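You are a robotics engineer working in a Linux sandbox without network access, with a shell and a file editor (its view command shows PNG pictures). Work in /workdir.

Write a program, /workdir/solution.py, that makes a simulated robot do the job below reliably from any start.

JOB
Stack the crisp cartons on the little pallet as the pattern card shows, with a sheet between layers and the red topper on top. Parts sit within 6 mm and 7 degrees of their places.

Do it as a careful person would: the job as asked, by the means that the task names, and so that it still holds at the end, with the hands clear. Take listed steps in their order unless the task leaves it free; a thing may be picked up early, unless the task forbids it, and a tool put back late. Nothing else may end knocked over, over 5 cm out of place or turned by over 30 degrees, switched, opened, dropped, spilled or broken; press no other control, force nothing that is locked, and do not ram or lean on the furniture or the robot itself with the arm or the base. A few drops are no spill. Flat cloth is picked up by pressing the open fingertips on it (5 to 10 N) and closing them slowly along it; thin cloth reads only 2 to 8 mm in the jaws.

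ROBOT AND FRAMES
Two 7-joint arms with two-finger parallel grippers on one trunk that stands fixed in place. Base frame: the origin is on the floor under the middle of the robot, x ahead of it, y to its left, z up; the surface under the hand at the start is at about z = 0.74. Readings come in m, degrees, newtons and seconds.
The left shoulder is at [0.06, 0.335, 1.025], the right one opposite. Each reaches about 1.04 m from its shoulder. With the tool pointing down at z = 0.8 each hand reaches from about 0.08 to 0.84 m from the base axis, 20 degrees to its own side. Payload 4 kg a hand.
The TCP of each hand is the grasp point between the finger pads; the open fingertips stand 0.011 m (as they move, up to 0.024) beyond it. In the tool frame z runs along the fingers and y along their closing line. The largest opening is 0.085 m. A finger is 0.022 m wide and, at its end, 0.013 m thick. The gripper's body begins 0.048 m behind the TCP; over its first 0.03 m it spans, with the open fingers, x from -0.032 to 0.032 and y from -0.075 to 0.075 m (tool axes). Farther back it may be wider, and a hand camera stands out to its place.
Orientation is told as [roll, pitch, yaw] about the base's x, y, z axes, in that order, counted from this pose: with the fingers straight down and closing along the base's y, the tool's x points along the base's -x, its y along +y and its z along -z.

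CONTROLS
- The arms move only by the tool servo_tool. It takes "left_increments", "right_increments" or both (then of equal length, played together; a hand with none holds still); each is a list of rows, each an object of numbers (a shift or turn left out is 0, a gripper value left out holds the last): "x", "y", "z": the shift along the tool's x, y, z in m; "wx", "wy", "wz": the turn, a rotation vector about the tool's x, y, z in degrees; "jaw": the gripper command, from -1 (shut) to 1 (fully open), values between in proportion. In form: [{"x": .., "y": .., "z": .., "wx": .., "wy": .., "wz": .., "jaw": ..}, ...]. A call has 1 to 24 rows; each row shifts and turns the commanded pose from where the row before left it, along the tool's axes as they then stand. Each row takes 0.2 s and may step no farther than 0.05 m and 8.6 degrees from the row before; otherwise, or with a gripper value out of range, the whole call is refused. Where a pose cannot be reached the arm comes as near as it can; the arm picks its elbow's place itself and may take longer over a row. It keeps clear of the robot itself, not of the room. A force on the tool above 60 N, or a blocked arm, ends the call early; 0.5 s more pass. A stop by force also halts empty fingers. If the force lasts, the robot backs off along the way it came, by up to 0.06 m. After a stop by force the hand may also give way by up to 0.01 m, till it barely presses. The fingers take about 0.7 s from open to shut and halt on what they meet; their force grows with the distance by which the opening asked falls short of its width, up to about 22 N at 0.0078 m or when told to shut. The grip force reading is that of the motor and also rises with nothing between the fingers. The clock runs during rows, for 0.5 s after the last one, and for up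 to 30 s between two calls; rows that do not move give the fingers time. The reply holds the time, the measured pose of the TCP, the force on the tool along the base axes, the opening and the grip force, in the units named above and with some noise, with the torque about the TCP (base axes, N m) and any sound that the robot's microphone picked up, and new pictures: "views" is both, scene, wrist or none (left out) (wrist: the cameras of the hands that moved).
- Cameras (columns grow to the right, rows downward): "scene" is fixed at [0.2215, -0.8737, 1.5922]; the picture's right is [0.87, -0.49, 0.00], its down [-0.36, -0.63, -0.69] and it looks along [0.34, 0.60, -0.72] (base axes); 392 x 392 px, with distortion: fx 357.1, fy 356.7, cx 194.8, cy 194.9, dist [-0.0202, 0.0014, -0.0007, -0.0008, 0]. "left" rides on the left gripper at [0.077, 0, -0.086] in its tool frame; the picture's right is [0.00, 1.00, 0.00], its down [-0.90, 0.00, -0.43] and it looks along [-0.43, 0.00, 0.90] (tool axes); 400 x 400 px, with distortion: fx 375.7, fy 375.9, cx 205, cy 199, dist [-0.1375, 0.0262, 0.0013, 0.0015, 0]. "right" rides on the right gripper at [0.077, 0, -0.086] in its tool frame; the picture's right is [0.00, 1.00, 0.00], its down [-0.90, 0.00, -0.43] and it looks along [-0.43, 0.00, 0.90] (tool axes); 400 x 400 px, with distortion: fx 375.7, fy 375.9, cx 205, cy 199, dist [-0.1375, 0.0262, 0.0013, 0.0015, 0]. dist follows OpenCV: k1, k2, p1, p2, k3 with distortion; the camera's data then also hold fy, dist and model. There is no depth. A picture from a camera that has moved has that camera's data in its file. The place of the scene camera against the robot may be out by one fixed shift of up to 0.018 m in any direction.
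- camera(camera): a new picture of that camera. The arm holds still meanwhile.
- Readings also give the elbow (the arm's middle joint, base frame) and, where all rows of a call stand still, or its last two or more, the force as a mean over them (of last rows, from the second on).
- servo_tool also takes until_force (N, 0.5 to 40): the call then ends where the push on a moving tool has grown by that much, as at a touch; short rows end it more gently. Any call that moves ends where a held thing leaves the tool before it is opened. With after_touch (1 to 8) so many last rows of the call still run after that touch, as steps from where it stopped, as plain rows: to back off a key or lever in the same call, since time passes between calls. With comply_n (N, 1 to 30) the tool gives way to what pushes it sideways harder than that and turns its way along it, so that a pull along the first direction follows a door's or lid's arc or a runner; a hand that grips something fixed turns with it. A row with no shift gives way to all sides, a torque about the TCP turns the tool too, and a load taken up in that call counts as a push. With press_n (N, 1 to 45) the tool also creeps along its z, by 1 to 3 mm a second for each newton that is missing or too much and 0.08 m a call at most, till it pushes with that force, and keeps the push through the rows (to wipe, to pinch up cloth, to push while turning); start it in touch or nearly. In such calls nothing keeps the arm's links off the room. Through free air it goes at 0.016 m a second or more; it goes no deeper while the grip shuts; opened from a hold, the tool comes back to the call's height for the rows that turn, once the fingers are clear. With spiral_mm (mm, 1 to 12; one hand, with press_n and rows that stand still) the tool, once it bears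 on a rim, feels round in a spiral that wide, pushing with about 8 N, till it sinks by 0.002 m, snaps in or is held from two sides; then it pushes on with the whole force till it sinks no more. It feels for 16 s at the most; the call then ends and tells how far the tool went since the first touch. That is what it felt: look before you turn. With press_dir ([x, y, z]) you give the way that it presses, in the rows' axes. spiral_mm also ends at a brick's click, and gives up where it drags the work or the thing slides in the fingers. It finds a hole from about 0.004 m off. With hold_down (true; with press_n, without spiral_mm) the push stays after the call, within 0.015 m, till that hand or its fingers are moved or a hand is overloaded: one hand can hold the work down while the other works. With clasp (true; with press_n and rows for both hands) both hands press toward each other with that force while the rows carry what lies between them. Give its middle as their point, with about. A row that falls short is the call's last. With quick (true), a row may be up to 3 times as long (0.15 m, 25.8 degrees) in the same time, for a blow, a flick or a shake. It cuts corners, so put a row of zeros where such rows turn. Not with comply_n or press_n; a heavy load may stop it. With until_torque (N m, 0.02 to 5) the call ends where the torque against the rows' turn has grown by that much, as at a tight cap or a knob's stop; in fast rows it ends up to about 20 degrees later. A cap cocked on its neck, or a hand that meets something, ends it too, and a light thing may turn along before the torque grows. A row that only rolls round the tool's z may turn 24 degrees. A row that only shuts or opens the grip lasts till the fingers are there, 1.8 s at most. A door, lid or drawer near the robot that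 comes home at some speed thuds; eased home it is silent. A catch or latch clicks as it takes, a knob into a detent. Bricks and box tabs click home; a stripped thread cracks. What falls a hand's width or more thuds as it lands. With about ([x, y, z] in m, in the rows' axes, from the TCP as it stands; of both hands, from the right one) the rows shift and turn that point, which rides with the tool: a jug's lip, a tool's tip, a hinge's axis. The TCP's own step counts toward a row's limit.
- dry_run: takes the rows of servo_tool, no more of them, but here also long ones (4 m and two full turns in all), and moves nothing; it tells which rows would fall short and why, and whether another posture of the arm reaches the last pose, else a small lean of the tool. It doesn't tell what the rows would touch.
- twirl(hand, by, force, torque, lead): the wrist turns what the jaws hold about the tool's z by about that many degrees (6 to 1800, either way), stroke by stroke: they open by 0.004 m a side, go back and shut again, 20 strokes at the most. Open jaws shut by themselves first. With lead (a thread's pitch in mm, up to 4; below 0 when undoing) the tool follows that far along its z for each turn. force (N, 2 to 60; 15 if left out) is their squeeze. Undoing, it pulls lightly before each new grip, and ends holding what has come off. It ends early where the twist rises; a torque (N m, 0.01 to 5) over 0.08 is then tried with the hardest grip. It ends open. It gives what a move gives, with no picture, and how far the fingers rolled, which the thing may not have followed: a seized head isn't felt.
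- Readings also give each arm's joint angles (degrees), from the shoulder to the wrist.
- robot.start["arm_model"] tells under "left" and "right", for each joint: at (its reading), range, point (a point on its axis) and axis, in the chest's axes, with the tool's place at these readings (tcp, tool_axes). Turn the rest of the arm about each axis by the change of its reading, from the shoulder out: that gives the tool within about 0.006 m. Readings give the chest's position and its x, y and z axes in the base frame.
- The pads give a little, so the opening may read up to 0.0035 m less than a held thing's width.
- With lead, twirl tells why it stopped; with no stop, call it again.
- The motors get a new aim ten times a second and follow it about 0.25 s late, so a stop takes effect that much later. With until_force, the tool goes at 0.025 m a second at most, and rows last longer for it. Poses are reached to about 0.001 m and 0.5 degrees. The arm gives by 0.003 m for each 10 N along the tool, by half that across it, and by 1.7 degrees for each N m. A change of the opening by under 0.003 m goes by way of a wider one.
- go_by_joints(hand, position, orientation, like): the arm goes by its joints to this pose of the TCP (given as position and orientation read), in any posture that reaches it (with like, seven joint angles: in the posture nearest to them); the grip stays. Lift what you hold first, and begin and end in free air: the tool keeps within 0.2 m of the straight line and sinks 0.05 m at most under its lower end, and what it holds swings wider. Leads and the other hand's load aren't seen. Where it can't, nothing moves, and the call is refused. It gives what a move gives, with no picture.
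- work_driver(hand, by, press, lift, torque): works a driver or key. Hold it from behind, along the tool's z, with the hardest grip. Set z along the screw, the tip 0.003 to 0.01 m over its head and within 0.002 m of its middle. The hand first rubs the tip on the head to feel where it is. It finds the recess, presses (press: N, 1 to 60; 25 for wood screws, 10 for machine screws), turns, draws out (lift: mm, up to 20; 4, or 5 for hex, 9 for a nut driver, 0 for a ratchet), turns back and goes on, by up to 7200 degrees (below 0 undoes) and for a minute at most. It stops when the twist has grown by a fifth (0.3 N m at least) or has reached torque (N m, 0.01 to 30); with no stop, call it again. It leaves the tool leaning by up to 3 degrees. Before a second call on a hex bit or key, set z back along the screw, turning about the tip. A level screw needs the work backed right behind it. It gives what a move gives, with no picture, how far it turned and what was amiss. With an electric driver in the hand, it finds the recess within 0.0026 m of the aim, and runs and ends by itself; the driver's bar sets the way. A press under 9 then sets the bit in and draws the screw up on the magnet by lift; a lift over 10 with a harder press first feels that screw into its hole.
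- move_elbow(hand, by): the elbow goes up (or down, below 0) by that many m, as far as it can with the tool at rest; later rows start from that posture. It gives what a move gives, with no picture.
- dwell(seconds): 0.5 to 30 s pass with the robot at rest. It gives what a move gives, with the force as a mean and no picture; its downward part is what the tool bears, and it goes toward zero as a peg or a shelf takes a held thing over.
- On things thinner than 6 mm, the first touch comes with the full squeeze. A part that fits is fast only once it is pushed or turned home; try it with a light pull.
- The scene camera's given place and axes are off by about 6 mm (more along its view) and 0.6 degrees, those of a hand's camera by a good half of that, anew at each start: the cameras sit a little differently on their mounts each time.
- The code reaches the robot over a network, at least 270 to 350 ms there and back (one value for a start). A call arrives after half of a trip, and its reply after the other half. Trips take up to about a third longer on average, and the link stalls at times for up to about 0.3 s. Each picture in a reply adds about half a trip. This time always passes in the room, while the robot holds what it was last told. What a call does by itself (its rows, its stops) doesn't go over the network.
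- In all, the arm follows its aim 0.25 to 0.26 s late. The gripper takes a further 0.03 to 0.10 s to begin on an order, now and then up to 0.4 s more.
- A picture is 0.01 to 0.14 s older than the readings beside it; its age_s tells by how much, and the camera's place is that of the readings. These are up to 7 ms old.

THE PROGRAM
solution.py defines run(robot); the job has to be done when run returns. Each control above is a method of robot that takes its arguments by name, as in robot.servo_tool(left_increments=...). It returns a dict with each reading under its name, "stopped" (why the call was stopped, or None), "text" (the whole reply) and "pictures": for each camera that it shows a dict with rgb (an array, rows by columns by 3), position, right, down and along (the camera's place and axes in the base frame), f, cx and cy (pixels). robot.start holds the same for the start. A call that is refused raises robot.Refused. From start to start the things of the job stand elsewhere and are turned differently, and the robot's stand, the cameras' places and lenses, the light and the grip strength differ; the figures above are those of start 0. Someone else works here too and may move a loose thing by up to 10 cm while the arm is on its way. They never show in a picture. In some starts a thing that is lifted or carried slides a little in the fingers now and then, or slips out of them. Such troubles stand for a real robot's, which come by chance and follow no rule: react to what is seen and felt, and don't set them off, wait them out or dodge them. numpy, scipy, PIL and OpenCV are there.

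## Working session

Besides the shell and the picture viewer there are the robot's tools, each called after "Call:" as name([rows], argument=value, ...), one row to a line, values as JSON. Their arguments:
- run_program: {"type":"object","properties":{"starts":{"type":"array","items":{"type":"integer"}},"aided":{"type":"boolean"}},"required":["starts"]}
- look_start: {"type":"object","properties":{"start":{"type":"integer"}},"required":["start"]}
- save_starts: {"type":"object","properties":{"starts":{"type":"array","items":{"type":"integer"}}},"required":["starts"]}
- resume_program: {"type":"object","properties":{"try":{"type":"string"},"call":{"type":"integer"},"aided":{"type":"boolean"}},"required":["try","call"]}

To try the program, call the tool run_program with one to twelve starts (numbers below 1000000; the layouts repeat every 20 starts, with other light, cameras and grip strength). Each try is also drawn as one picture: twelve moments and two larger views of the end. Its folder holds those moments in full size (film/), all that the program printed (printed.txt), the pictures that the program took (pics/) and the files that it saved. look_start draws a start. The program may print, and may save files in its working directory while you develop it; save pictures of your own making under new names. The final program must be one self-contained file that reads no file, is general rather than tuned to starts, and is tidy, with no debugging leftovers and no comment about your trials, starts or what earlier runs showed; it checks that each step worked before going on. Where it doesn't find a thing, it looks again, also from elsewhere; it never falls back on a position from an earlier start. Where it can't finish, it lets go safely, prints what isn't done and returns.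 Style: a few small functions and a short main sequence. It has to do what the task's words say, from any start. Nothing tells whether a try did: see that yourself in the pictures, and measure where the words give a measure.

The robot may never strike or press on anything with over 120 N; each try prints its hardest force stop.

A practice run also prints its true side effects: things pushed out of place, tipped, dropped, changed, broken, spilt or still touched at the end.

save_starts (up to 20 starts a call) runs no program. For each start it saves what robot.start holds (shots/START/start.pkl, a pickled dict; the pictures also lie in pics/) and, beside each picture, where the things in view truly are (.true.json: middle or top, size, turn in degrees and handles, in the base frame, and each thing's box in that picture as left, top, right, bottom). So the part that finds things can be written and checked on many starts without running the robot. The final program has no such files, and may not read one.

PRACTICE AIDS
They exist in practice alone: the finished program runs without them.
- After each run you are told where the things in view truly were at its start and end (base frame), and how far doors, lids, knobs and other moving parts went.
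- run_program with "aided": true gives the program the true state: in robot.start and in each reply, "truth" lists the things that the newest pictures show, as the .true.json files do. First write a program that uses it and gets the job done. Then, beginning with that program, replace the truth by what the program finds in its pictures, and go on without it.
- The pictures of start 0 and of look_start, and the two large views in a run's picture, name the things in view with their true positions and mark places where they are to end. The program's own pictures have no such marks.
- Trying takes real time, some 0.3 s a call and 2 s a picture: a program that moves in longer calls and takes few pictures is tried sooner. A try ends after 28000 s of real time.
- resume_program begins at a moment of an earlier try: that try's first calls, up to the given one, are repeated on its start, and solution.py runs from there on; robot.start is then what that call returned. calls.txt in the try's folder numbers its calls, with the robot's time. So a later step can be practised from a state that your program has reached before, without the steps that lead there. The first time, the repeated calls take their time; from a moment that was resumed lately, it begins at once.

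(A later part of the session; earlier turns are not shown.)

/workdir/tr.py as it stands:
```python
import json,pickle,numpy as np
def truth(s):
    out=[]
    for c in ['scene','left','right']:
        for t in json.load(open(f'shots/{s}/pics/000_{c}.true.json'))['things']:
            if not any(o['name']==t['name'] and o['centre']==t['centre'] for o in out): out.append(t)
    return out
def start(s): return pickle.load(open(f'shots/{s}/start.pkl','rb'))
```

View /workdir/v/lay.png

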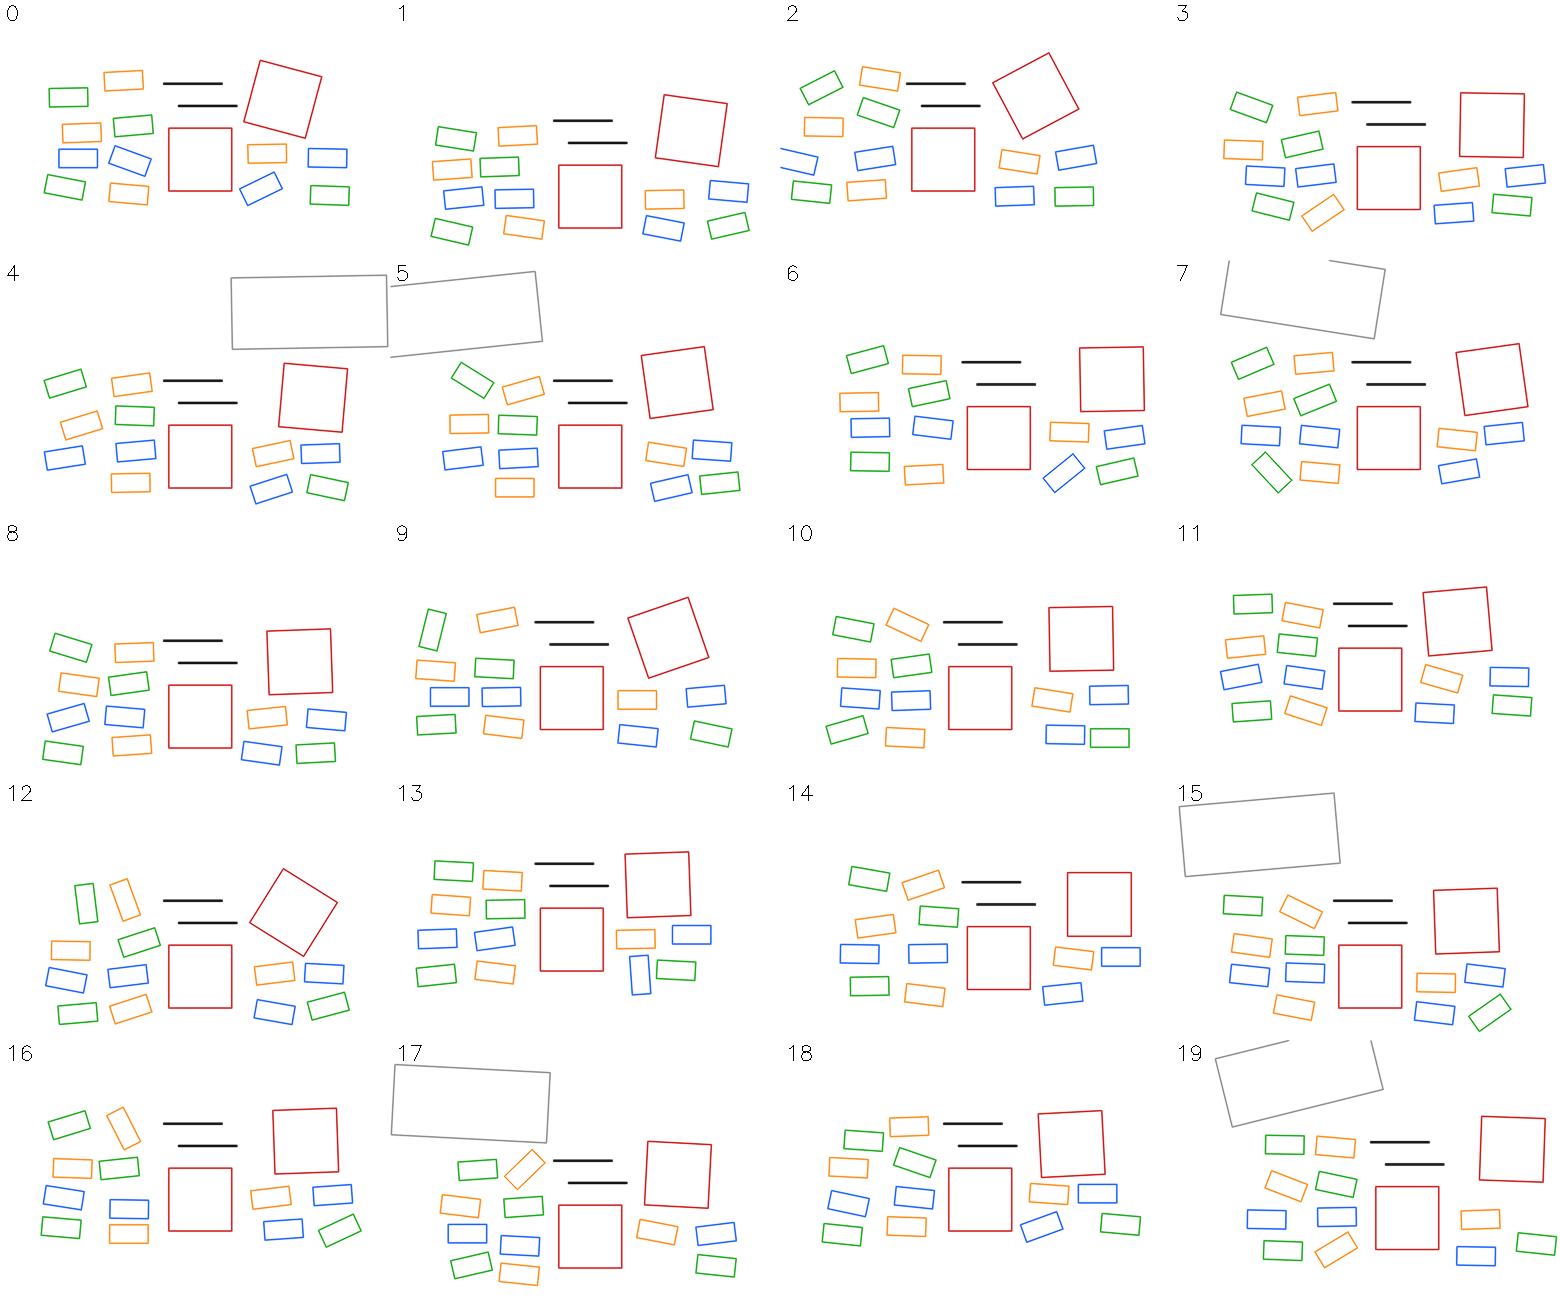

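View /workdir/v/cards.png

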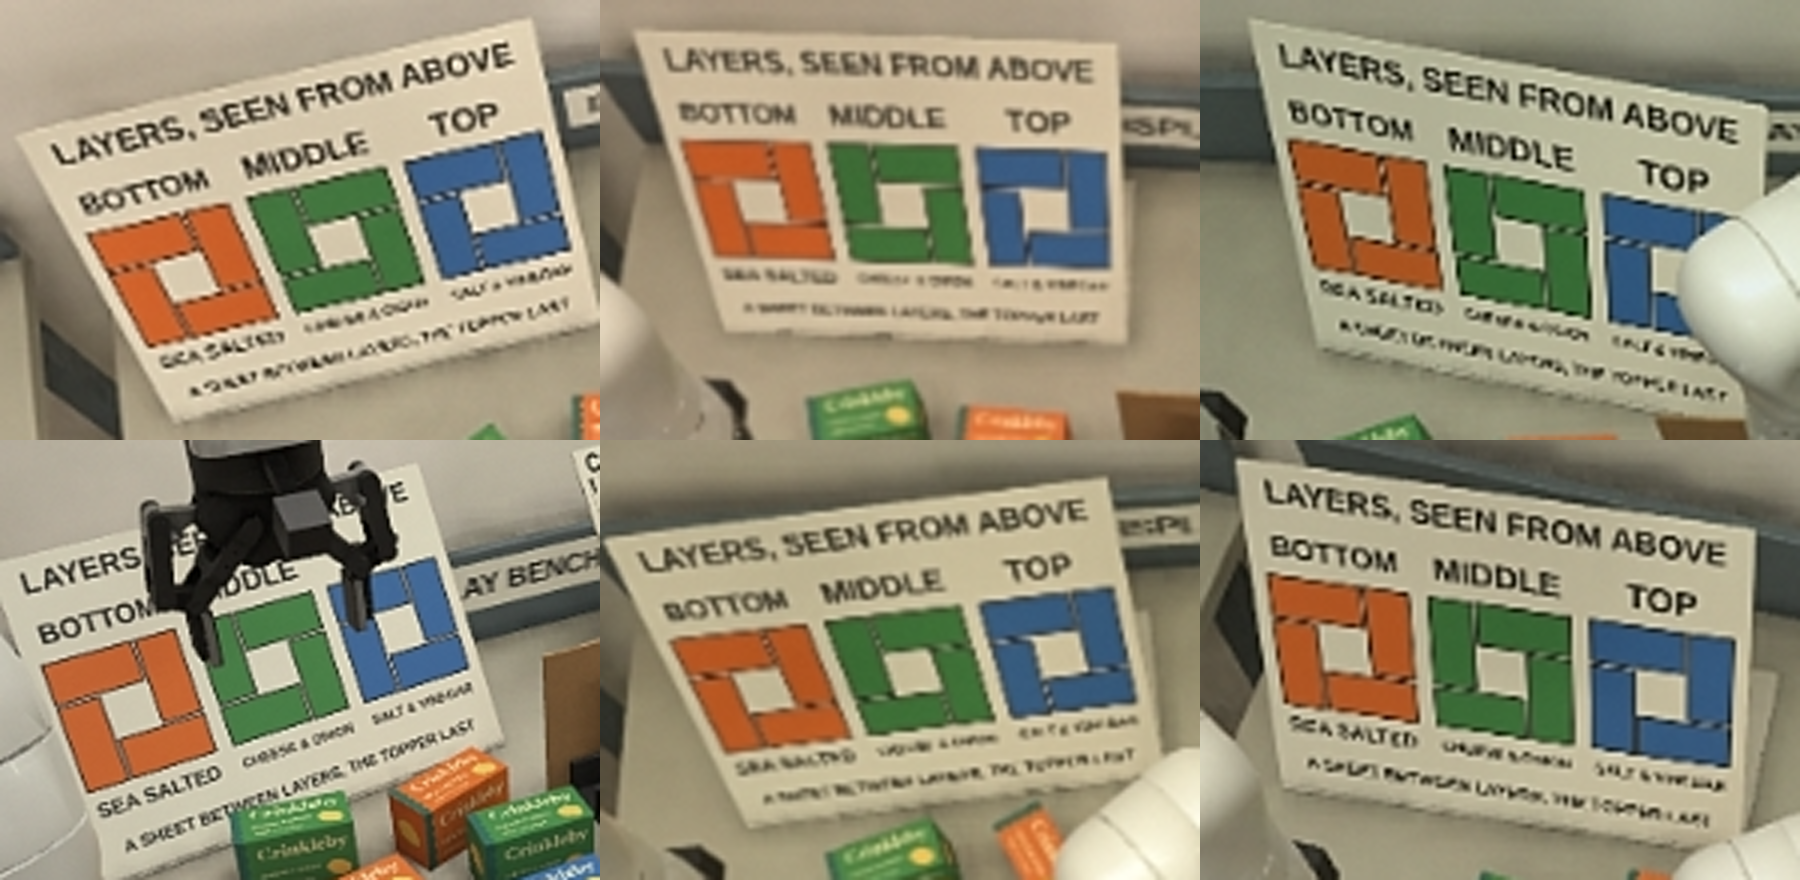

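View /workdir/v/right.png

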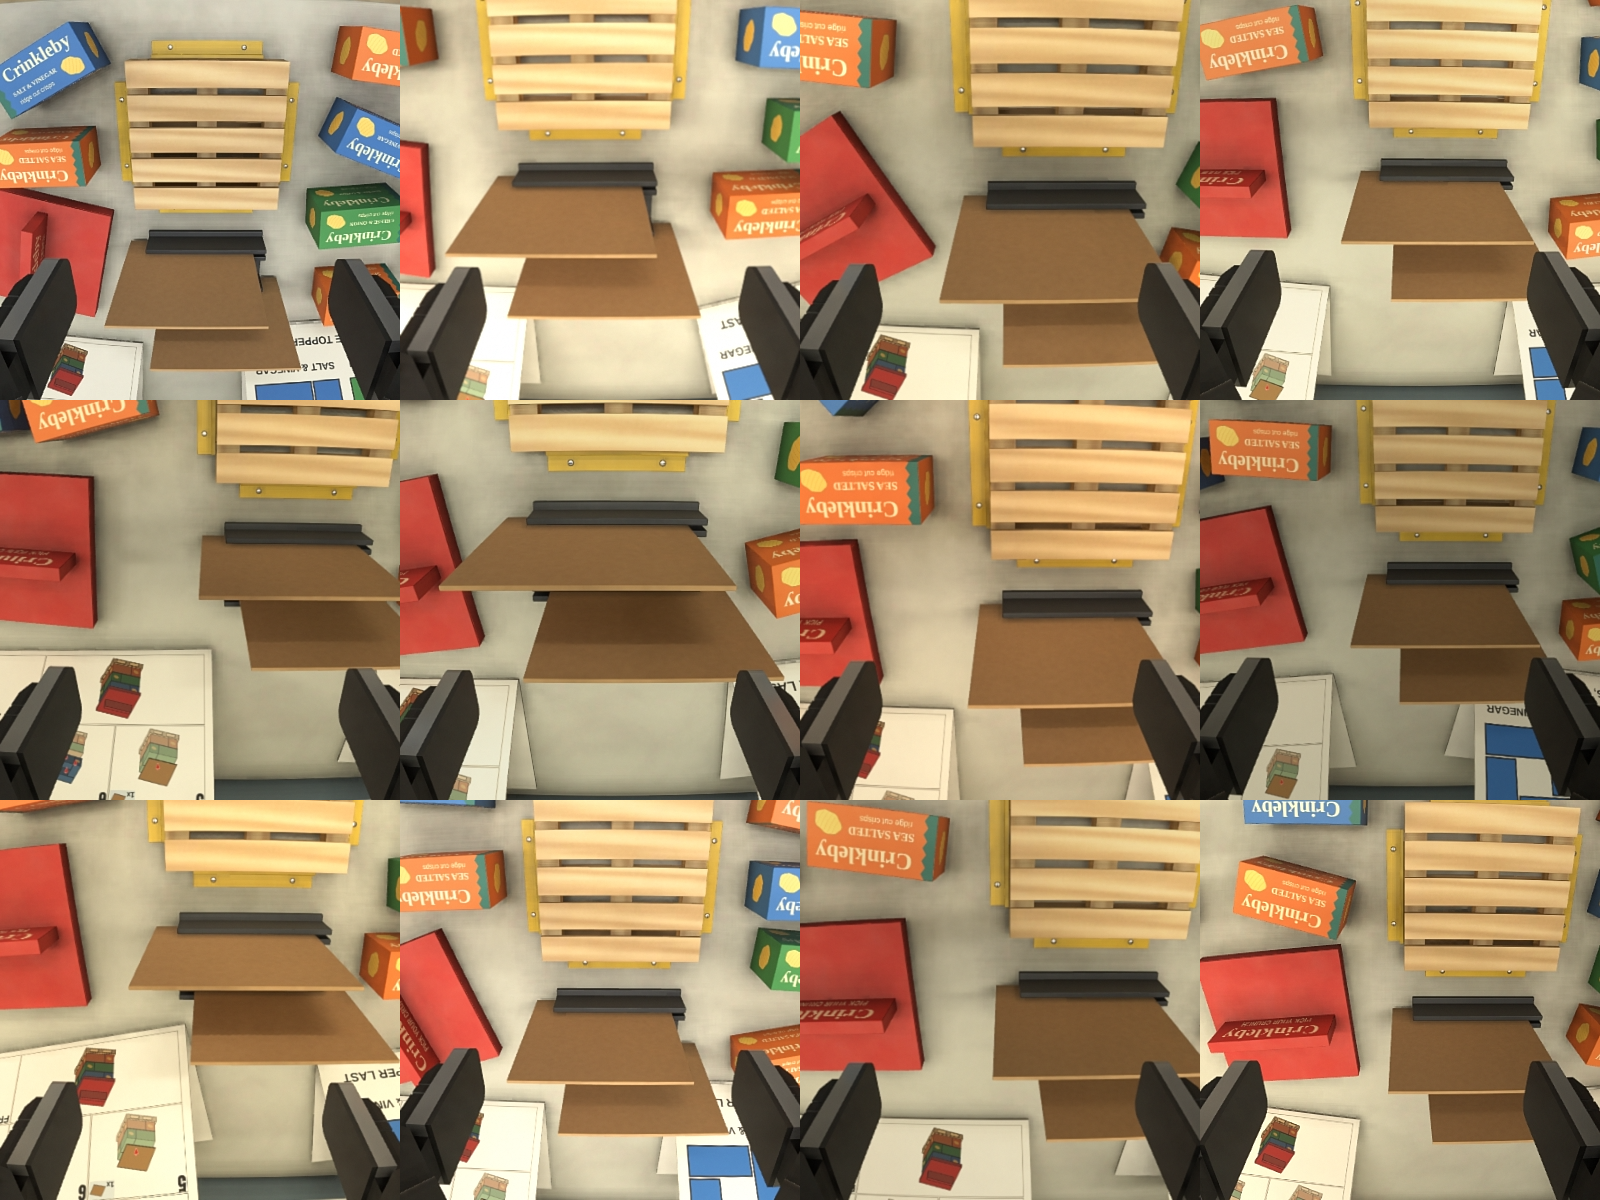

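```bash
cd /workdir; cat > mv.py <<'E'
import numpy as np, pickle, time
from scipy.spatial.transform import Rotation as Rot
DOWN=np.diag([-1.,1,-1])
def ori(r,p,y): return Rot.from_euler('xyz',[r,p,y],degrees=True).as_matrix()@DOWN
class B:
    def __init__(s,robot): s.r=robot; s.last=robot.start; s.log=[]
    def pose(s,h): return np.array(s.last[h+'_position']),ori(*s.last[h+'_orientation'])
    def rows(s,h,p,R,jaw=None,step=.045,turn=8):
        p0,R0=s.pose(h); w=Rot.from_matrix(R0.T@R).as_rotvec(degrees=True)
        n=int(max(1,np.ceil(np.linalg.norm(p-p0)/step),np.ceil(np.linalg.norm(w)/turn)))
        out=[]
        for i in range(n):
            Ri=R0@Rot.from_rotvec(w*i/n,degrees=True).as_matrix()
            d=Ri.T@(p-p0)/n
            r=dict(zip(['x','y','z','wx','wy','wz'],map(float,[*d,*(w/n)])))
            if jaw is not None: r['jaw']=jaw
            out.append(r)
        return out
    def go(s,h,p,R,jaw=None,views='none',tag='',step=.045,turn=8,**k):
        p=np.array(p,float); rows=s.rows(h,p,R,jaw,step,turn)
        for i in range(0,len(rows),24):
            s.last=s.r.servo_tool(**{h+'_increments':rows[i:i+24]},views=views if i+24>=len(rows) else 'none',**k)
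        p1,R1=s.pose(h)
        print(tag,h,np.round(p,3),'err',np.round((p1-p)*1e3,1),np.round(Rot.from_matrix(R1@R.T).as_rotvec(degrees=True),2),s.last['stopped'],s.last[h+'_joint angles'],s.last[h+'_grip_width'],s.last[h+'_force'],s.last['clock'])
        s.log.append((tag,h,s.last))
        return s.last
    def save(s): pickle.dump(s.log,open('log.pkl','wb'))
E
cat mv.py > solution.py; cat >> solution.py <<'E'
def run(robot):
    b=B(robot)
    import os,sys
    print(os.getcwd(),sys.version,os.cpu_count())
    r=b.go('left',[.62,.12,1.12],ori(0,-25,0),views='wrist'); print(r['text']); print(r.keys())
    b.go('right',[.62,-.50,1.12],ori(0,-25,0),views='wrist')
    b.go('right',[.72,-.42,1.0],ori(0,-25,0),views='wrist')
    b.go('right',[.72,-.56,1.0],ori(0,-25,0),views='wrist')
    b.go('right',[.76,-.42,1.07],ori(0,-25,0),views='wrist')
    b.go('right',[.76,-.56,1.07],ori(0,-25,0),views='wrist')
    b.go('right',[.45,-.3,1.1],ori(0,0,0),views='both')
    r=robot.dry_run(right_increments=[{'x':-.3},{'x':-.3},{'y':.3}]); print(r)
    r=robot.dry_run(right_increments=[{'wz':90},{'wz':90},{'wz':90},{'wz':90}]); print(r)
    r=robot.dry_run(right_increments=[{'wz':-90}]); print(r)
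    r=robot.dry_run(right_increments=[{'x':.01}]); print(r)
    b.go('left',[.45,.2,1.05],ori(0,0,0),views='both')
    b.go('right',[.45,-.2,1.15],ori(0,0,-90),views='both')
    b.go('right',[.45,-.25,1.05],Rot.from_euler('x',90,degrees=True).as_matrix()@ori(0,0,-90),views='both')
    b.go('right',[.45,-.2,1.15],ori(0,0,-90),views='both')
    b.go('right',[.45,-.2,1.15],ori(0,0,-180),views='both')
    b.go('right',[.45,-.2,1.15],ori(0,0,-270),views='both')
    b.save()
E
```

```text
(no output)
```

Call:
run_program(starts=[0], aided=true)

```text
start 0: the program ran to its end; ended at 41 s after 17 calls; force stops 0; side effects: none; picture: runs/003_start0/film.png
truly, at the start (base frame, m): orange crisp carton middle [0.377, 0.033, 0.773], turned -95.0 degrees; orange crisp carton middle [0.486, -0.341, 0.773], turned -89.0 degrees; orange crisp carton middle [0.542, 0.16, 0.773], turned -88.0 degrees; orange crisp carton middle [0.683, 0.047, 0.773], turned -87.0 degrees; tier sheet middle [0.615, -0.18, 0.825], turned -90.0 degrees; green crisp carton middle [0.395, 0.206, 0.773], turned -101.0 degrees; green crisp carton middle [0.561, 0.021, 0.773], turned -85.0 degrees; green crisp carton middle [0.373, -0.51, 0.773], turned -92.0 degrees; green crisp carton middle [0.638, 0.196, 0.773], turned -89.0 degrees; tier sheet middle [0.675, -0.14, 0.825], turned -90.0 degrees; blue crisp carton middle [0.466, 0.03, 0.773], turned -110.0 degrees; blue crisp carton middle [0.391, -0.324, 0.773], turned 116.0 degrees; blue crisp carton middle [0.473, 0.17, 0.773], turned -90.0 degrees; blue crisp carton middle [0.474, -0.504, 0.773], turned -91.0 degrees; display topper middle [0.633, -0.383, 0.775], turned -15.0 degrees; display pallet middle [0.47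, -0.16, 0.756], turned -90.0 degrees
truly, at the end (base frame, m): orange crisp carton middle [0.377, 0.033, 0.773], turned -95.0 degrees; orange crisp carton middle [0.486, -0.341, 0.773], turned -89.0 degrees; orange crisp carton middle [0.542, 0.16, 0.773], turned -88.0 degrees; orange crisp carton middle [0.683, 0.047, 0.773], turned -87.0 degrees; tier sheet middle [0.615, -0.18, 0.825], turned -90.0 degrees; green crisp carton middle [0.395, 0.206, 0.773], turned -101.0 degrees; green crisp carton middle [0.561, 0.021, 0.773], turned -85.0 degrees; green crisp carton middle [0.373, -0.51, 0.773], turned -92.0 degrees; green crisp carton middle [0.638, 0.196, 0.773], turned -89.0 degrees; tier sheet middle [0.675, -0.14, 0.825], turned -90.0 degrees; blue crisp carton middle [0.466, 0.03, 0.773], turned -110.0 degrees; blue crisp carton middle [0.391, -0.324, 0.773], turned 116.0 degrees; blue crisp carton middle [0.473, 0.17, 0.773], turned -90.0 degrees; blue crisp carton middle [0.474, -0.504, 0.773], turned -91.0 degrees; display topper middle [0.633, -0.383, 0.775], turned -15.0 degrees; display pallet middle [0.47, -0.16, 0.756], turned -90.0 degrees
 {'name': 'green crisp carton', 'centre': [0.561, 0.021, 0.773], 'size': [0.104, 0.05, 0.066], 'yaw': -85.0, 'tilt': 0, 'foot_top_z': [0.74, 0.806]}, {'name': 'green crisp carton', 'centre': [0.373, -0.51, 0.773], 'size': [0.104, 0.05, 0.066], 'yaw': -92.0, 'tilt': 0, 'foot_top_z': [0.74, 0.806]}, {'name': 'green crisp carton', 'centre': [0.638, 0.196, 0.773], 'size': [0.104, 0.05, 0.066], 'yaw': -89.0, 'tilt': 0, 'foot_top_z': [0.74, 0.806]}, {'name': 'tier sheet', 'centre': [0.675, -0.14, 0.825], 'size': [0.158, 0.158, 0.003], 'yaw': -90.0, 'tilt': 90, 'foot_top_z': [0.746, 0.904]}, {'name': 'blue crisp carton',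 'centre': [0.466, 0.03, 0.773], 'size': [0.104, 0.05, 0.066], 'yaw': -110.0, 'tilt': 0, 'foot_top_z': [0.74, 0.806]}, {'name': 'blue crisp carton', 'centre': [0.391, -0.324, 0.773], 'size': [0.104, 0.05, 0.066], 'yaw': 116.0, 'tilt': 0, 'foot_top_z': [0.74, 0.806]}, {'name': 'blue crisp carton', 'centre': [0.473, 0.17, 0.773], 'size': [0.104, 0.05, 0.066], 'yaw': -90.0, 'tilt': 0, 'foot_top_z': [0.74, 0.806]}, {'name': 'blue crisp carton', 'centre': [0.474, -0.504, 0.773], 'size': [0.104, 0.05, 0.066], 'yaw': -91.0, 'tilt': 0, 'foot_top_z': [0.74, 0.806]}, {'name': 'display topper', 'centre': [0.633, -0.383, 0.775], 'size': [0.172, 0.172, 0.071], 'yaw': -15.0, 'tilt': 0, 'foot_top_z': [0.74, 0.811]}, {'name': 'display pallet', 'centre': [0.47, -0.16, 0.756], 'size': [0.17, 0.17, 0.032], 'yaw': -90.0, 'tilt': 0, 'foot_top_z': [0.74, 0.772]}, {'name': 'pattern card', 'centre': [0.848, 0.11, 0.873], 'size': [0.42, 0.19, 0.265], 'yaw': -86.0, 'tilt': 0, 'foot_top_z': [0.74, 1.005]}], 'pictures': {}}
 left [0.45 0.2  1.05] err [-1.6  1.4  1.4] [-0.3 -0.2 -0. ] None [-8.1, 17.3, -35.2, 88.4, 10.0, 77.2, 151.9] 0.0855 [-0.4, 0.0, -0.9] 22.0
 right [ 0.45 -0.2   1.15] err [ 1.1  1.3 -0.3] [0.1 0.3 0.1] None [-21.9, 25.5, -68.2, 70.0, 23.6, 99.2, 49.9] 0.0852 [0.1, -0.1, -0.3] 25.5
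 right [ 0.45 -0.25  1.05] err [-0.2 -1.   0.7] [-0.29 -0.41 -0.1 ] None [-71.1, 85.8, -87.9, 103.9, -5.2, 57.3, 93.8] 0.0852 [-0.5, -0.2, 0.0] 29.2
 right [ 0.45 -0.2   1.15] err [-1.  -0.6  0.4] [ 0.2  0.1 -0.1] None [-22.6, 24.9, -68.1, 70.6, 23.1, 98.8, 50.1] 0.0852 [0.0, -0.5, -0.2] 33.0
 right [ 0.45 -0.2   1.15] err [ 0.   1.1 -0.6] [-0.   0.1  0.2] None [-11.4, 18.2, -44.4, 70.8, 12.7, 95.8, -30.1] 0.0852 [-0.1, -0.6, -0.3] 36.6
 right [ 0.45 -0.2   1.15] err [ 0.6 -0.3  0.8] [-0.1  0.1 -0.1] None [-0.2, 15.5, -26.4, 70.8, 6.9, 95.3, -114.8] 0.0852 [0.1, 0.7, 0.3] 40.3
```

```bash
cd /workdir; ls runs/003_start0 runs/003_start0/*/; cut -c1-700 runs/003_start0/printed.txt | grep -v "^truth"; cat runs/003_start0/calls.txt | cut -c1-150
```

```text
runs/003_start0:
calls.txt
film
film.png
log.pkl
pics
printed.txt
solution.py

runs/003_start0/film/:
00_0s.png
01_6s.png
02_12s.png
03_18s.png
04_22s.png
05_26s.png
06_26s.png
07_29s.png
08_33s.png
09_37s.png
10_40s.png
11_41s.png

runs/003_start0/pics/:
000_left.json
000_left.png
000_right.json
000_right.png
000_scene.json
000_scene.png
001_left.json
001_left.png
002_right.json
002_right.png
004_right.json
004_right.png
005_right.json
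005_right.png
006_right.json
006_right.png
008_right.json
008_right.png
009_right.json
009_right.png
009_scene.json
009_scene.png
014_left.json
014_left.png
014_scene.json
014_scene.png
015_right.json
015_right.png
015_scene.json
015_scene.png
016_right.json
016_right.png
016_scene.json
016_scene.png
017_right.json
017_right.png
017_scene.json
017_scene.png
018_right.json
018_right.png
018_scene.json
018_scene.png
019_right.json
019_right.png
019_scene.json
019_scene.png
/workdir/runs/003_start0 3.13.15 (main, Aug  5 2026, 12:25:43) [GCC 15.3.0] 2
 left [0.62 0.12 1.12] err [ 3.  -2.6 -0.5] [ 0.18  0.3  -0.02] None [8.6, 26.6, -30.4, 67.2, 28.6, 69.9, 140.8] 0.0855 [1.1, -0.5, -0.9] 1.5
clock: 1.5
left_position: [0.623, 0.1174, 1.1195]
left_orientation: [0.2, -24.7, -0.1]
left_force: [1.1, -0.5, -0.9]
left_ft_torque: [0.08, 0.06, 0.01]
left_grip_width: 0.0855
left_gripper_force: 0.0
left_joint angles: [8.6, 26.6, -30.4, 67.2, 28.6, 69.9, 140.8]
left_elbow: [0.2415, 0.308, 1.4001]
right_position: [0.4293, -0.1646, 1.0838]
right_orientation: [0.0, 0.0, 0.0]
right_force: [-0.4, 0.0, -0.8]
right_ft_torque: [0.06, -0.02, -0.02]
right_grip_width: 0.0852
right_gripper_force: 0.0
right_joint angles: [-8.4, 17.8, -44.8, 83.7, 12.5, 83.6, 143.6]
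right_elbow: [0.1824, -0.3558, 1.4242]
left joints allow a turn about the tool's z of: [40.0, -360.0]
chest position: [-0.0, 0.0, 1.0249]
chest axes: [[1.0, 0.0, 0.0], [0.0, 1.0, 0.0], [0.0, 0.0, 1.0]]
dict_keys(['stopped', 'text', 'clock', 'left_position', 'left_orientation', 'left_force', 'left_ft_torque', 'left_grip_width', 'left_gripper_force', 'left_joint angles', 'left_elbow', 'right_position', 'right_orientation', 'right_force', 'right_ft_torque', 'right_grip_width', 'right_gripper_force', 'right_joint angles', 'right_elbow', "left joints allow a turn about the tool's z of", 'chest position', 'chest axes', 'truth', 'pictures'])
 right [ 0.62 -0.5   1.12] err [-0.1  1.9 -2. ] [ 0.  -0.   0.1] None [-56.9, 33.4, -66.5, 71.8, 32.1, 68.0, 175.9] 0.0852 [0.5, 0.6, 0.0] 5.2
 right [ 0.72 -0.42  1.  ] err [ 2.  -3.4  3.2] [ 0.  -0.   0.1] None [-37.5, 46.4, -58.9, 70.6, 46.9, 59.1, 160.4] 0.0852 [0.5, -0.2, 0.3] 7.7
 right [ 0.72 -0.56  1.  ] err [-1.1  0.4 -0.9] [ 0.  -0.   0.1] None [-48.4, 53.2, -64.1, 61.4, 47.9, 63.9, 175.9] 0.0852 [-0.1, 0.1, -0.5] 10.3
 right [ 0.76 -0.42  1.07] err [0.8 1.  0. ] [ 0.   0.1 -0.5] None [-29.7, 49.2, -61.3, 50.4, 48.1, 73.6, 165.7] 0.0852 [-0.1, 0.5, 0.0] 12.1
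 right [ 0.76 -0.56  1.07] err [-1.3  8.9  0.2] [ 0.  -0.1  0.3] None [-37.4, 68.0, -111.1, 38.9, 93.7, 95.0, 175.7] 0.0852 [-0.3, -0.1, 0.0] 15.5
 right [ 0.45 -0.3   1.1 ] err [ 0.9 -0.8 -0.7] [-0.2 -0.5 -0.3] None [-44.3, 42.5, -100.6, 83.4, 43.3, 101.8, 130.8] 0.0852 [0.4, 0.0, 0.0] 18.3
{'stopped': None, 'text': 'right hand would fall short: row 1, 2, 3 (row 1: joint 6 at its end (1 is at the shoulder); short by 0.068 m and 0.0 degrees; no clear posture reaches the last pose from here)', 'right hand would fall short': 'row 1, 2, 3 (row 1: joint 6 at its end (1 is at the shoulder); short by 0.068 m and 0.0 degrees; no clear posture reaches the last pose from here)', 'truth': [{'name': 'orange crisp carton', 'centre': [0.377, 0.033, 0.773], 'size': [0.104, 0.05, 0.066], 'yaw': -95.0, 'tilt': 0, 'foot_top_z': [0.74, 0.806]}, {'name': 'orange crisp carton', 'centre': [0.486, -0.341, 0.773], 'size': [0.104, 0.05, 0.066], 'yaw': -89.0, 'tilt': 0, 'foot_top_z': [0.74, 0.806]}, {'n
{'stopped': None, 'text': 'every row is in reach', 'every row is in reach': '', 'truth': [{'name': 'orange crisp carton', 'centre': [0.377, 0.033, 0.773], 'size': [0.104, 0.05, 0.066], 'yaw': -95.0, 'tilt': 0, 'foot_top_z': [0.74, 0.806]}, {'name': 'orange crisp carton', 'centre': [0.486, -0.341, 0.773], 'size': [0.104, 0.05, 0.066], 'yaw': -89.0, 'tilt': 0, 'foot_top_z': [0.74, 0.806]}, {'name': 'orange crisp carton', 'centre': [0.542, 0.16, 0.773], 'size': [0.104, 0.05, 0.066], 'yaw': -88.0, 'tilt': 0, 'foot_top_z': [0.74, 0.806]}, {'name': 'orange crisp carton', 'centre': [0.683, 0.047, 0.773], 'size': [0.104, 0.05, 0.066], 'yaw': -87.0, 'tilt': 0, 'foot_top_z': [0.74, 0.806]}, {'name': '
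{'stopped': None, 'text': 'right hand would fall short: row 1 (row 1: joint 6, 7 at its end (1 is at the shoulder); short by 0.002 m and 31.0 degrees; another posture of the arm reaches the last pose)', 'right hand would fall short': 'row 1 (row 1: joint 6, 7 at its end (1 is at the shoulder); short by 0.002 m and 31.0 degrees; another posture of the arm reaches the last pose)', 'truth': [{'name': 'orange crisp carton', 'centre': [0.377, 0.033, 0.773], 'size': [0.104, 0.05, 0.066], 'yaw': -95.0, 'tilt': 0, 'foot_top_z': [0.74, 0.806]}, {'name': 'orange crisp carton', 'centre': [0.486, -0.341, 0.773], 'size': [0.104, 0.05, 0.066], 'yaw': -89.0, 'tilt': 0, 'foot_top_z': [0.74, 0.806]}, {'name'
{'stopped': None, 'text': 'every row is in reach', 'every row is in reach': '', 'truth': [{'name': 'orange crisp carton', 'centre': [0.377, 0.033, 0.773], 'size': [0.104, 0.05, 0.066], 'yaw': -95.0, 'tilt': 0, 'foot_top_z': [0.74, 0.806]}, {'name': 'orange crisp carton', 'centre': [0.486, -0.341, 0.773], 'size': [0.104, 0.05, 0.066], 'yaw': -89.0, 'tilt': 0, 'foot_top_z': [0.74, 0.806]}, {'name': 'orange crisp carton', 'centre': [0.542, 0.16, 0.773], 'size': [0.104, 0.05, 0.066], 'yaw': -88.0, 'tilt': 0, 'foot_top_z': [0.74, 0.806]}, {'name': 'orange crisp carton', 'centre': [0.683, 0.047, 0.773], 'size': [0.104, 0.05, 0.066], 'yaw': -87.0, 'tilt': 0, 'foot_top_z': [0.74, 0.806]}, {'name': '
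 left [0.45 0.2  1.05] err [-1.6  1.4  1.4] [-0.3 -0.2 -0. ] None [-8.1, 17.3, -35.2, 88.4, 10.0, 77.2, 151.9] 0.0855 [-0.4, 0.0, -0.9] 22.0
 right [ 0.45 -0.2   1.15] err [ 1.1  1.3 -0.3] [0.1 0.3 0.1] None [-21.9, 25.5, -68.2, 70.0, 23.6, 99.2, 49.9] 0.0852 [0.1, -0.1, -0.3] 25.5
 right [ 0.45 -0.25  1.05] err [-0.2 -1.   0.7] [-0.29 -0.41 -0.1 ] None [-71.1, 85.8, -87.9, 103.9, -5.2, 57.3, 93.8] 0.0852 [-0.5, -0.2, 0.0] 29.2
 right [ 0.45 -0.2   1.15] err [-1.  -0.6  0.4] [ 0.2  0.1 -0.1] None [-22.6, 24.9, -68.1, 70.6, 23.1, 98.8, 50.1] 0.0852 [0.0, -0.5, -0.2] 33.0
 right [ 0.45 -0.2   1.15] err [ 0.   1.1 -0.6] [-0.   0.1  0.2] None [-11.4, 18.2, -44.4, 70.8, 12.7, 95.8, -30.1] 0.0852 [-0.1, -0.6, -0.3] 36.6
 right [ 0.45 -0.2   1.15] err [ 0.6 -0.3  0.8] [-0.1  0.1 -0.1] None [-0.2, 15.5, -26.4, 70.8, 6.9, 95.3, -114.8] 0.0852 [0.1, 0.7, 0.3] 40.3
1 1.5 s servo_tool
2 5.2 s servo_tool
3 7.7 s servo_tool
4 10.3 s servo_tool
5 12.1 s servo_tool
6 15.5 s servo_tool
7 18.3 s servo_tool
8 19.0 s dry_run
9 19.3 s dry_run
10 19.6 s dry_run
11 20.0 s dry_run
12 22.0 s servo_tool
13 25.5 s servo_tool
14 29.2 s servo_tool
15 33.0 s servo_tool
16 36.6 s servo_tool
17 40.3 s servo_tool
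```

View /workdir/runs/003_start0/film.png

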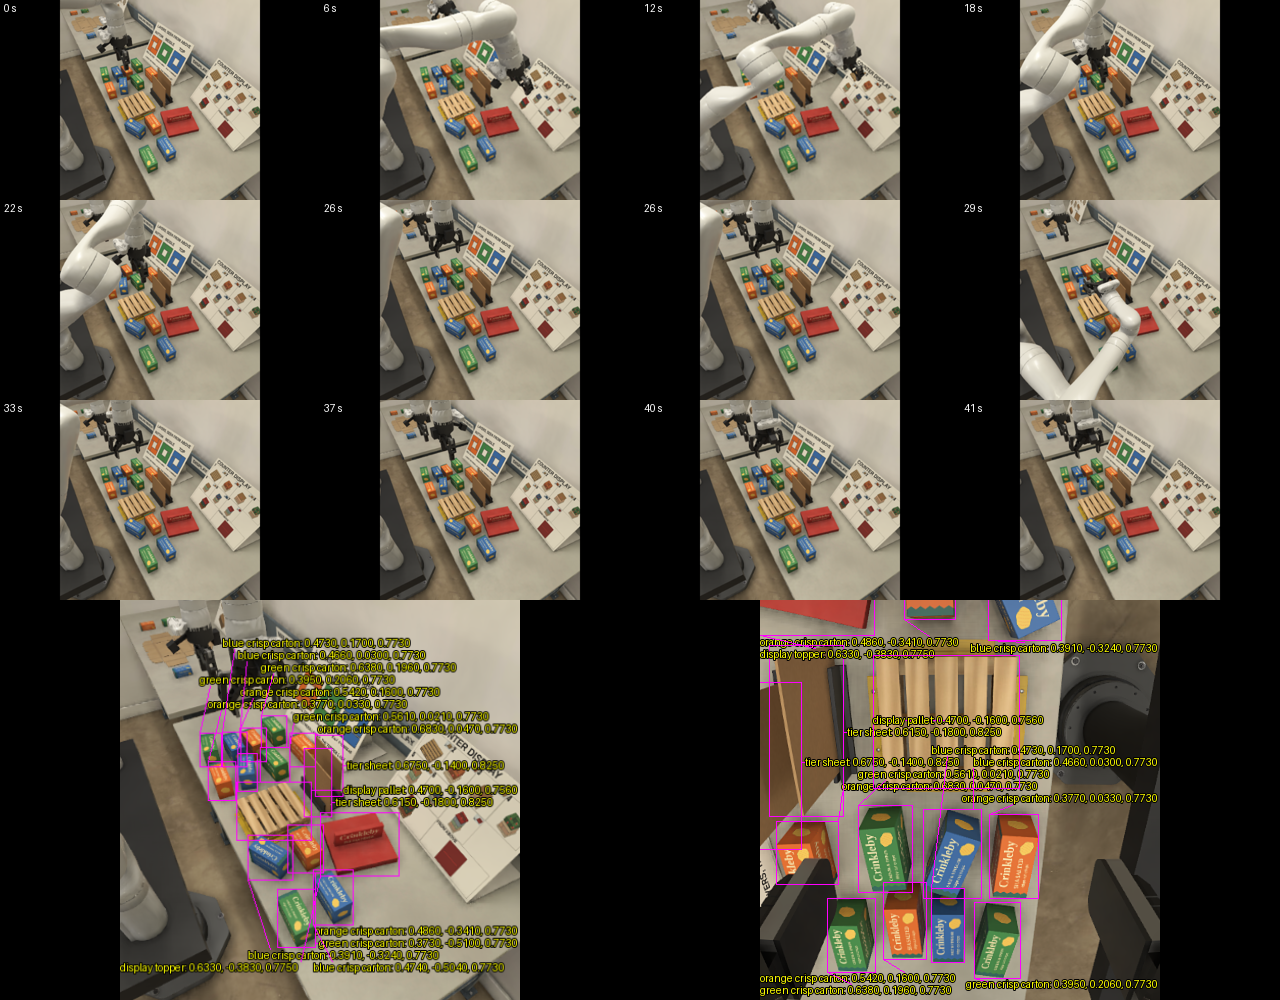

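```bash
cd /workdir; cat > mont.py <<'E'
import cv2,sys,numpy as np
def mont(files,out,cols=3,scale=1.,rot=False):
    ims=[]
    for f in files:
        im=cv2.imread(f) if isinstance(f,str) else f
        if rot: im=im[::-1,::-1]
        im=cv2.resize(im,(int(400*scale),)*2,interpolation=cv2.INTER_CUBIC if scale>1 else cv2.INTER_AREA)
        if isinstance(f,str): cv2.putText(im,f.split('/')[-1][:-4],(3,14),0,.45,(255,0,255),1,cv2.LINE_AA)
        ims.append(im)
    while len(ims)%cols: ims.append(ims[0]*0)
    cv2.imwrite(out,np.vstack([np.hstack(ims[i:i+cols]) for i in range(0,len(ims),cols)]))
if __name__=='__main__':
    mont(sys.argv[4:],'v/m.png',int(sys.argv[1]),float(sys.argv[2]),sys.argv[3]=='r')
E
P=runs/003_start0/pics; python3 mont.py 2 2 r $P/001_left.png $P/004_right.png $P/005_right.png $P/006_right.png
```

```text
(no output)
```

View /workdir/v/m.png

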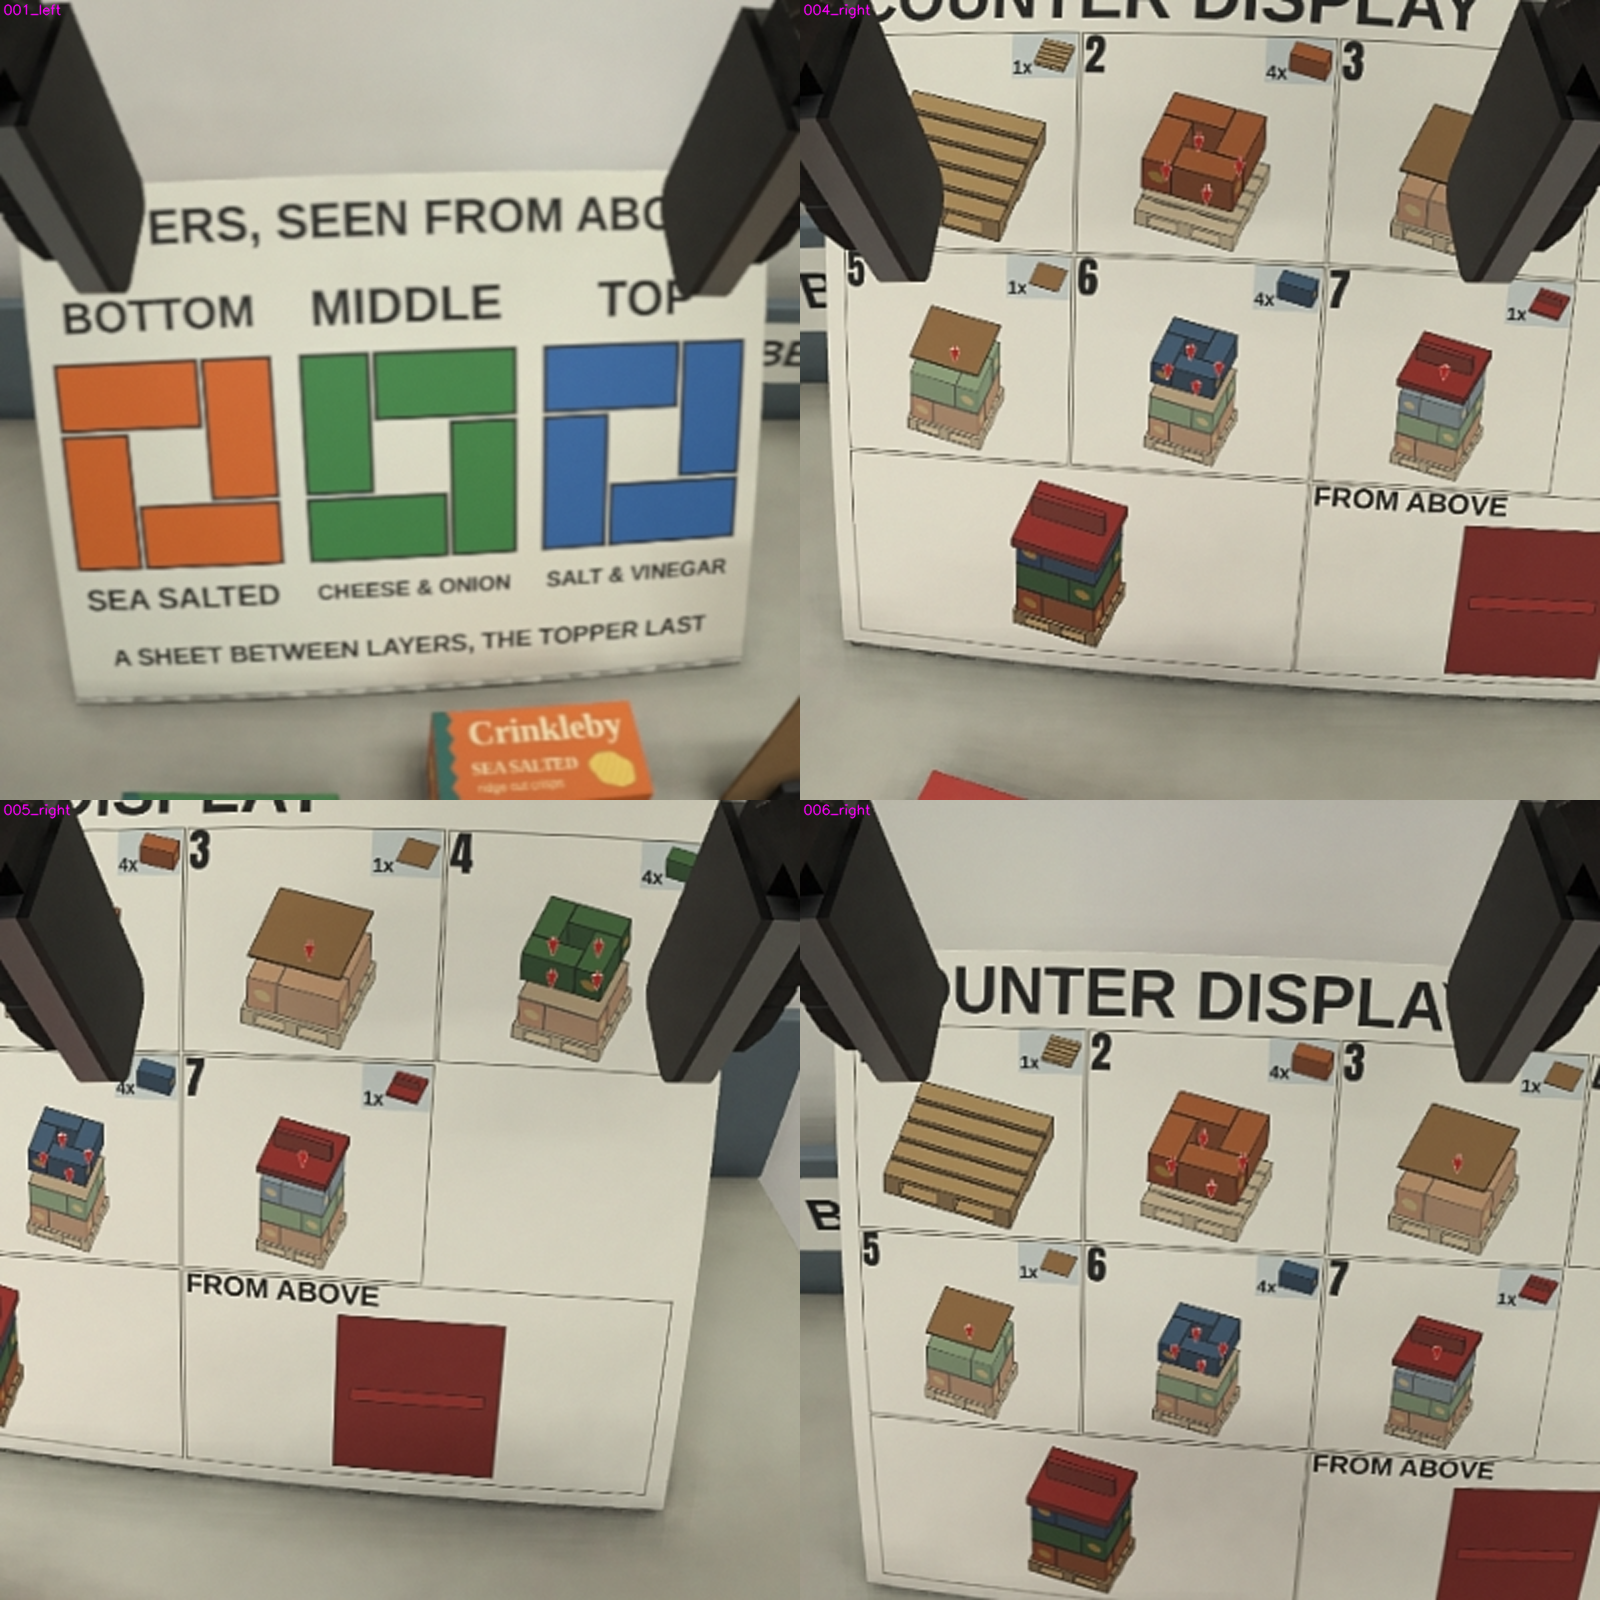

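```bash
cd /workdir; P=runs/003_start0/pics; python3 mont.py 3 1.4 n $P/009_right.png $P/014_left.png $P/015_right.png $P/016_right.png $P/016_scene.png $P/018_right.png $P/019_right.png $P/019_scene.png $P/002_right.png; python3 -c "
import cv2,numpy as np
a=cv2.imread('shots/14/pics/000_scene.png')[0:180,20:340]
b=cv2.imread('shots/11/pics/000_scene.png')[0:180,20:340]
cv2.imwrite('v/g.png',cv2.resize(np.vstack([a,b]),None,fx=4,fy=4,interpolation=cv2.INTER_CUBIC))
from tr import *
for s in range(20):
  p=start(s)['pictures']
  print(s,p['scene']['position'],p['scene']['f'],p['left']['dist'],p['right']['cx'],p['right']['f'])
"
```

```text
0 [ 0.2215 -0.8737  1.5922] 357.1 [-0.1375  0.0262  0.0013  0.0015  0.    ] 205.0 375.7
1 [-0.0442 -1.1677  1.7005] 446.2 [-0.1375  0.0262  0.0013  0.0015  0.    ] 205.0 375.7
2 [0.2596 0.119  1.9446] 331.6 [-0.1375  0.0262  0.0013  0.0015  0.    ] 205.0 375.7
3 [ 0.1967 -0.1694  1.9494] 257.2 [-0.1375  0.0262  0.0013  0.0015  0.    ] 205.0 375.7
4 [-0.2021 -0.9445  1.168 ] 307.5 [-0.1375  0.0262  0.0013  0.0015  0.    ] 205.0 375.7
5 [-0.1113 -0.9753  1.319 ] 297.6 [-0.1375  0.0262  0.0013  0.0015  0.    ] 205.0 375.7
6 [ 0.1703 -0.2149  1.9415] 311.1 [-0.1375  0.0262  0.0013  0.0015  0.    ] 205.0 375.7
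7 [ 0.1508 -0.3129  1.9275] 352.9 [-0.1375  0.0262  0.0013  0.0015  0.    ] 205.0 375.7
8 [-0.4341 -2.1436  1.5735] 514.2 [-0.1375  0.0262  0.0013  0.0015  0.    ] 205.0 375.7
9 [ 0.0257 -0.0198  1.474 ] 182.1 [-0.1375  0.0262  0.0013  0.0015  0.    ] 205.0 375.7
10 [-0.0911 -0.6621  1.6347] 304.8 [-0.1375  0.0262  0.0013  0.0015  0.    ] 205.0 375.7
11 [ 0.0127 -1.0593  1.1347] 345.7 [-0.1375  0.0262  0.0013  0.0015  0.    ] 205.0 375.7
12 [ 0.1371 -0.4601  1.9439] 314.0 [-0.1375  0.0262  0.0013  0.0015  0.    ] 205.0 375.7
13 [-0.1743 -0.7785  1.9196] 426.0 [-0.1375  0.0262  0.0013  0.0015  0.    ] 205.0 375.7
14 [-0.2528  0.3255  1.4643] 401.2 [-0.1375  0.0262  0.0013  0.0015  0.    ] 205.0 375.7
15 [-0.1092 -0.9225  1.4255] 303.6 [-0.1375  0.0262  0.0013  0.0015  0.    ] 205.0 375.7
16 [ 0.2278 -0.1969  1.9291] 312.6 [-0.1375  0.0262  0.0013  0.0015  0.    ] 205.0 375.7
17 [-0.1004 -0.4352  2.1886] 449.0 [-0.1375  0.0262  0.0013  0.0015  0.    ] 205.0 375.7
18 [ 0.0697 -0.2942  2.2215] 460.4 [-0.1375  0.0262  0.0013  0.0015  0.    ] 205.0 375.7
19 [ 0.1771 -0.2508  1.9342] 284.4 [-0.1375  0.0262  0.0013  0.0015  0.    ] 205.0 375.7
```

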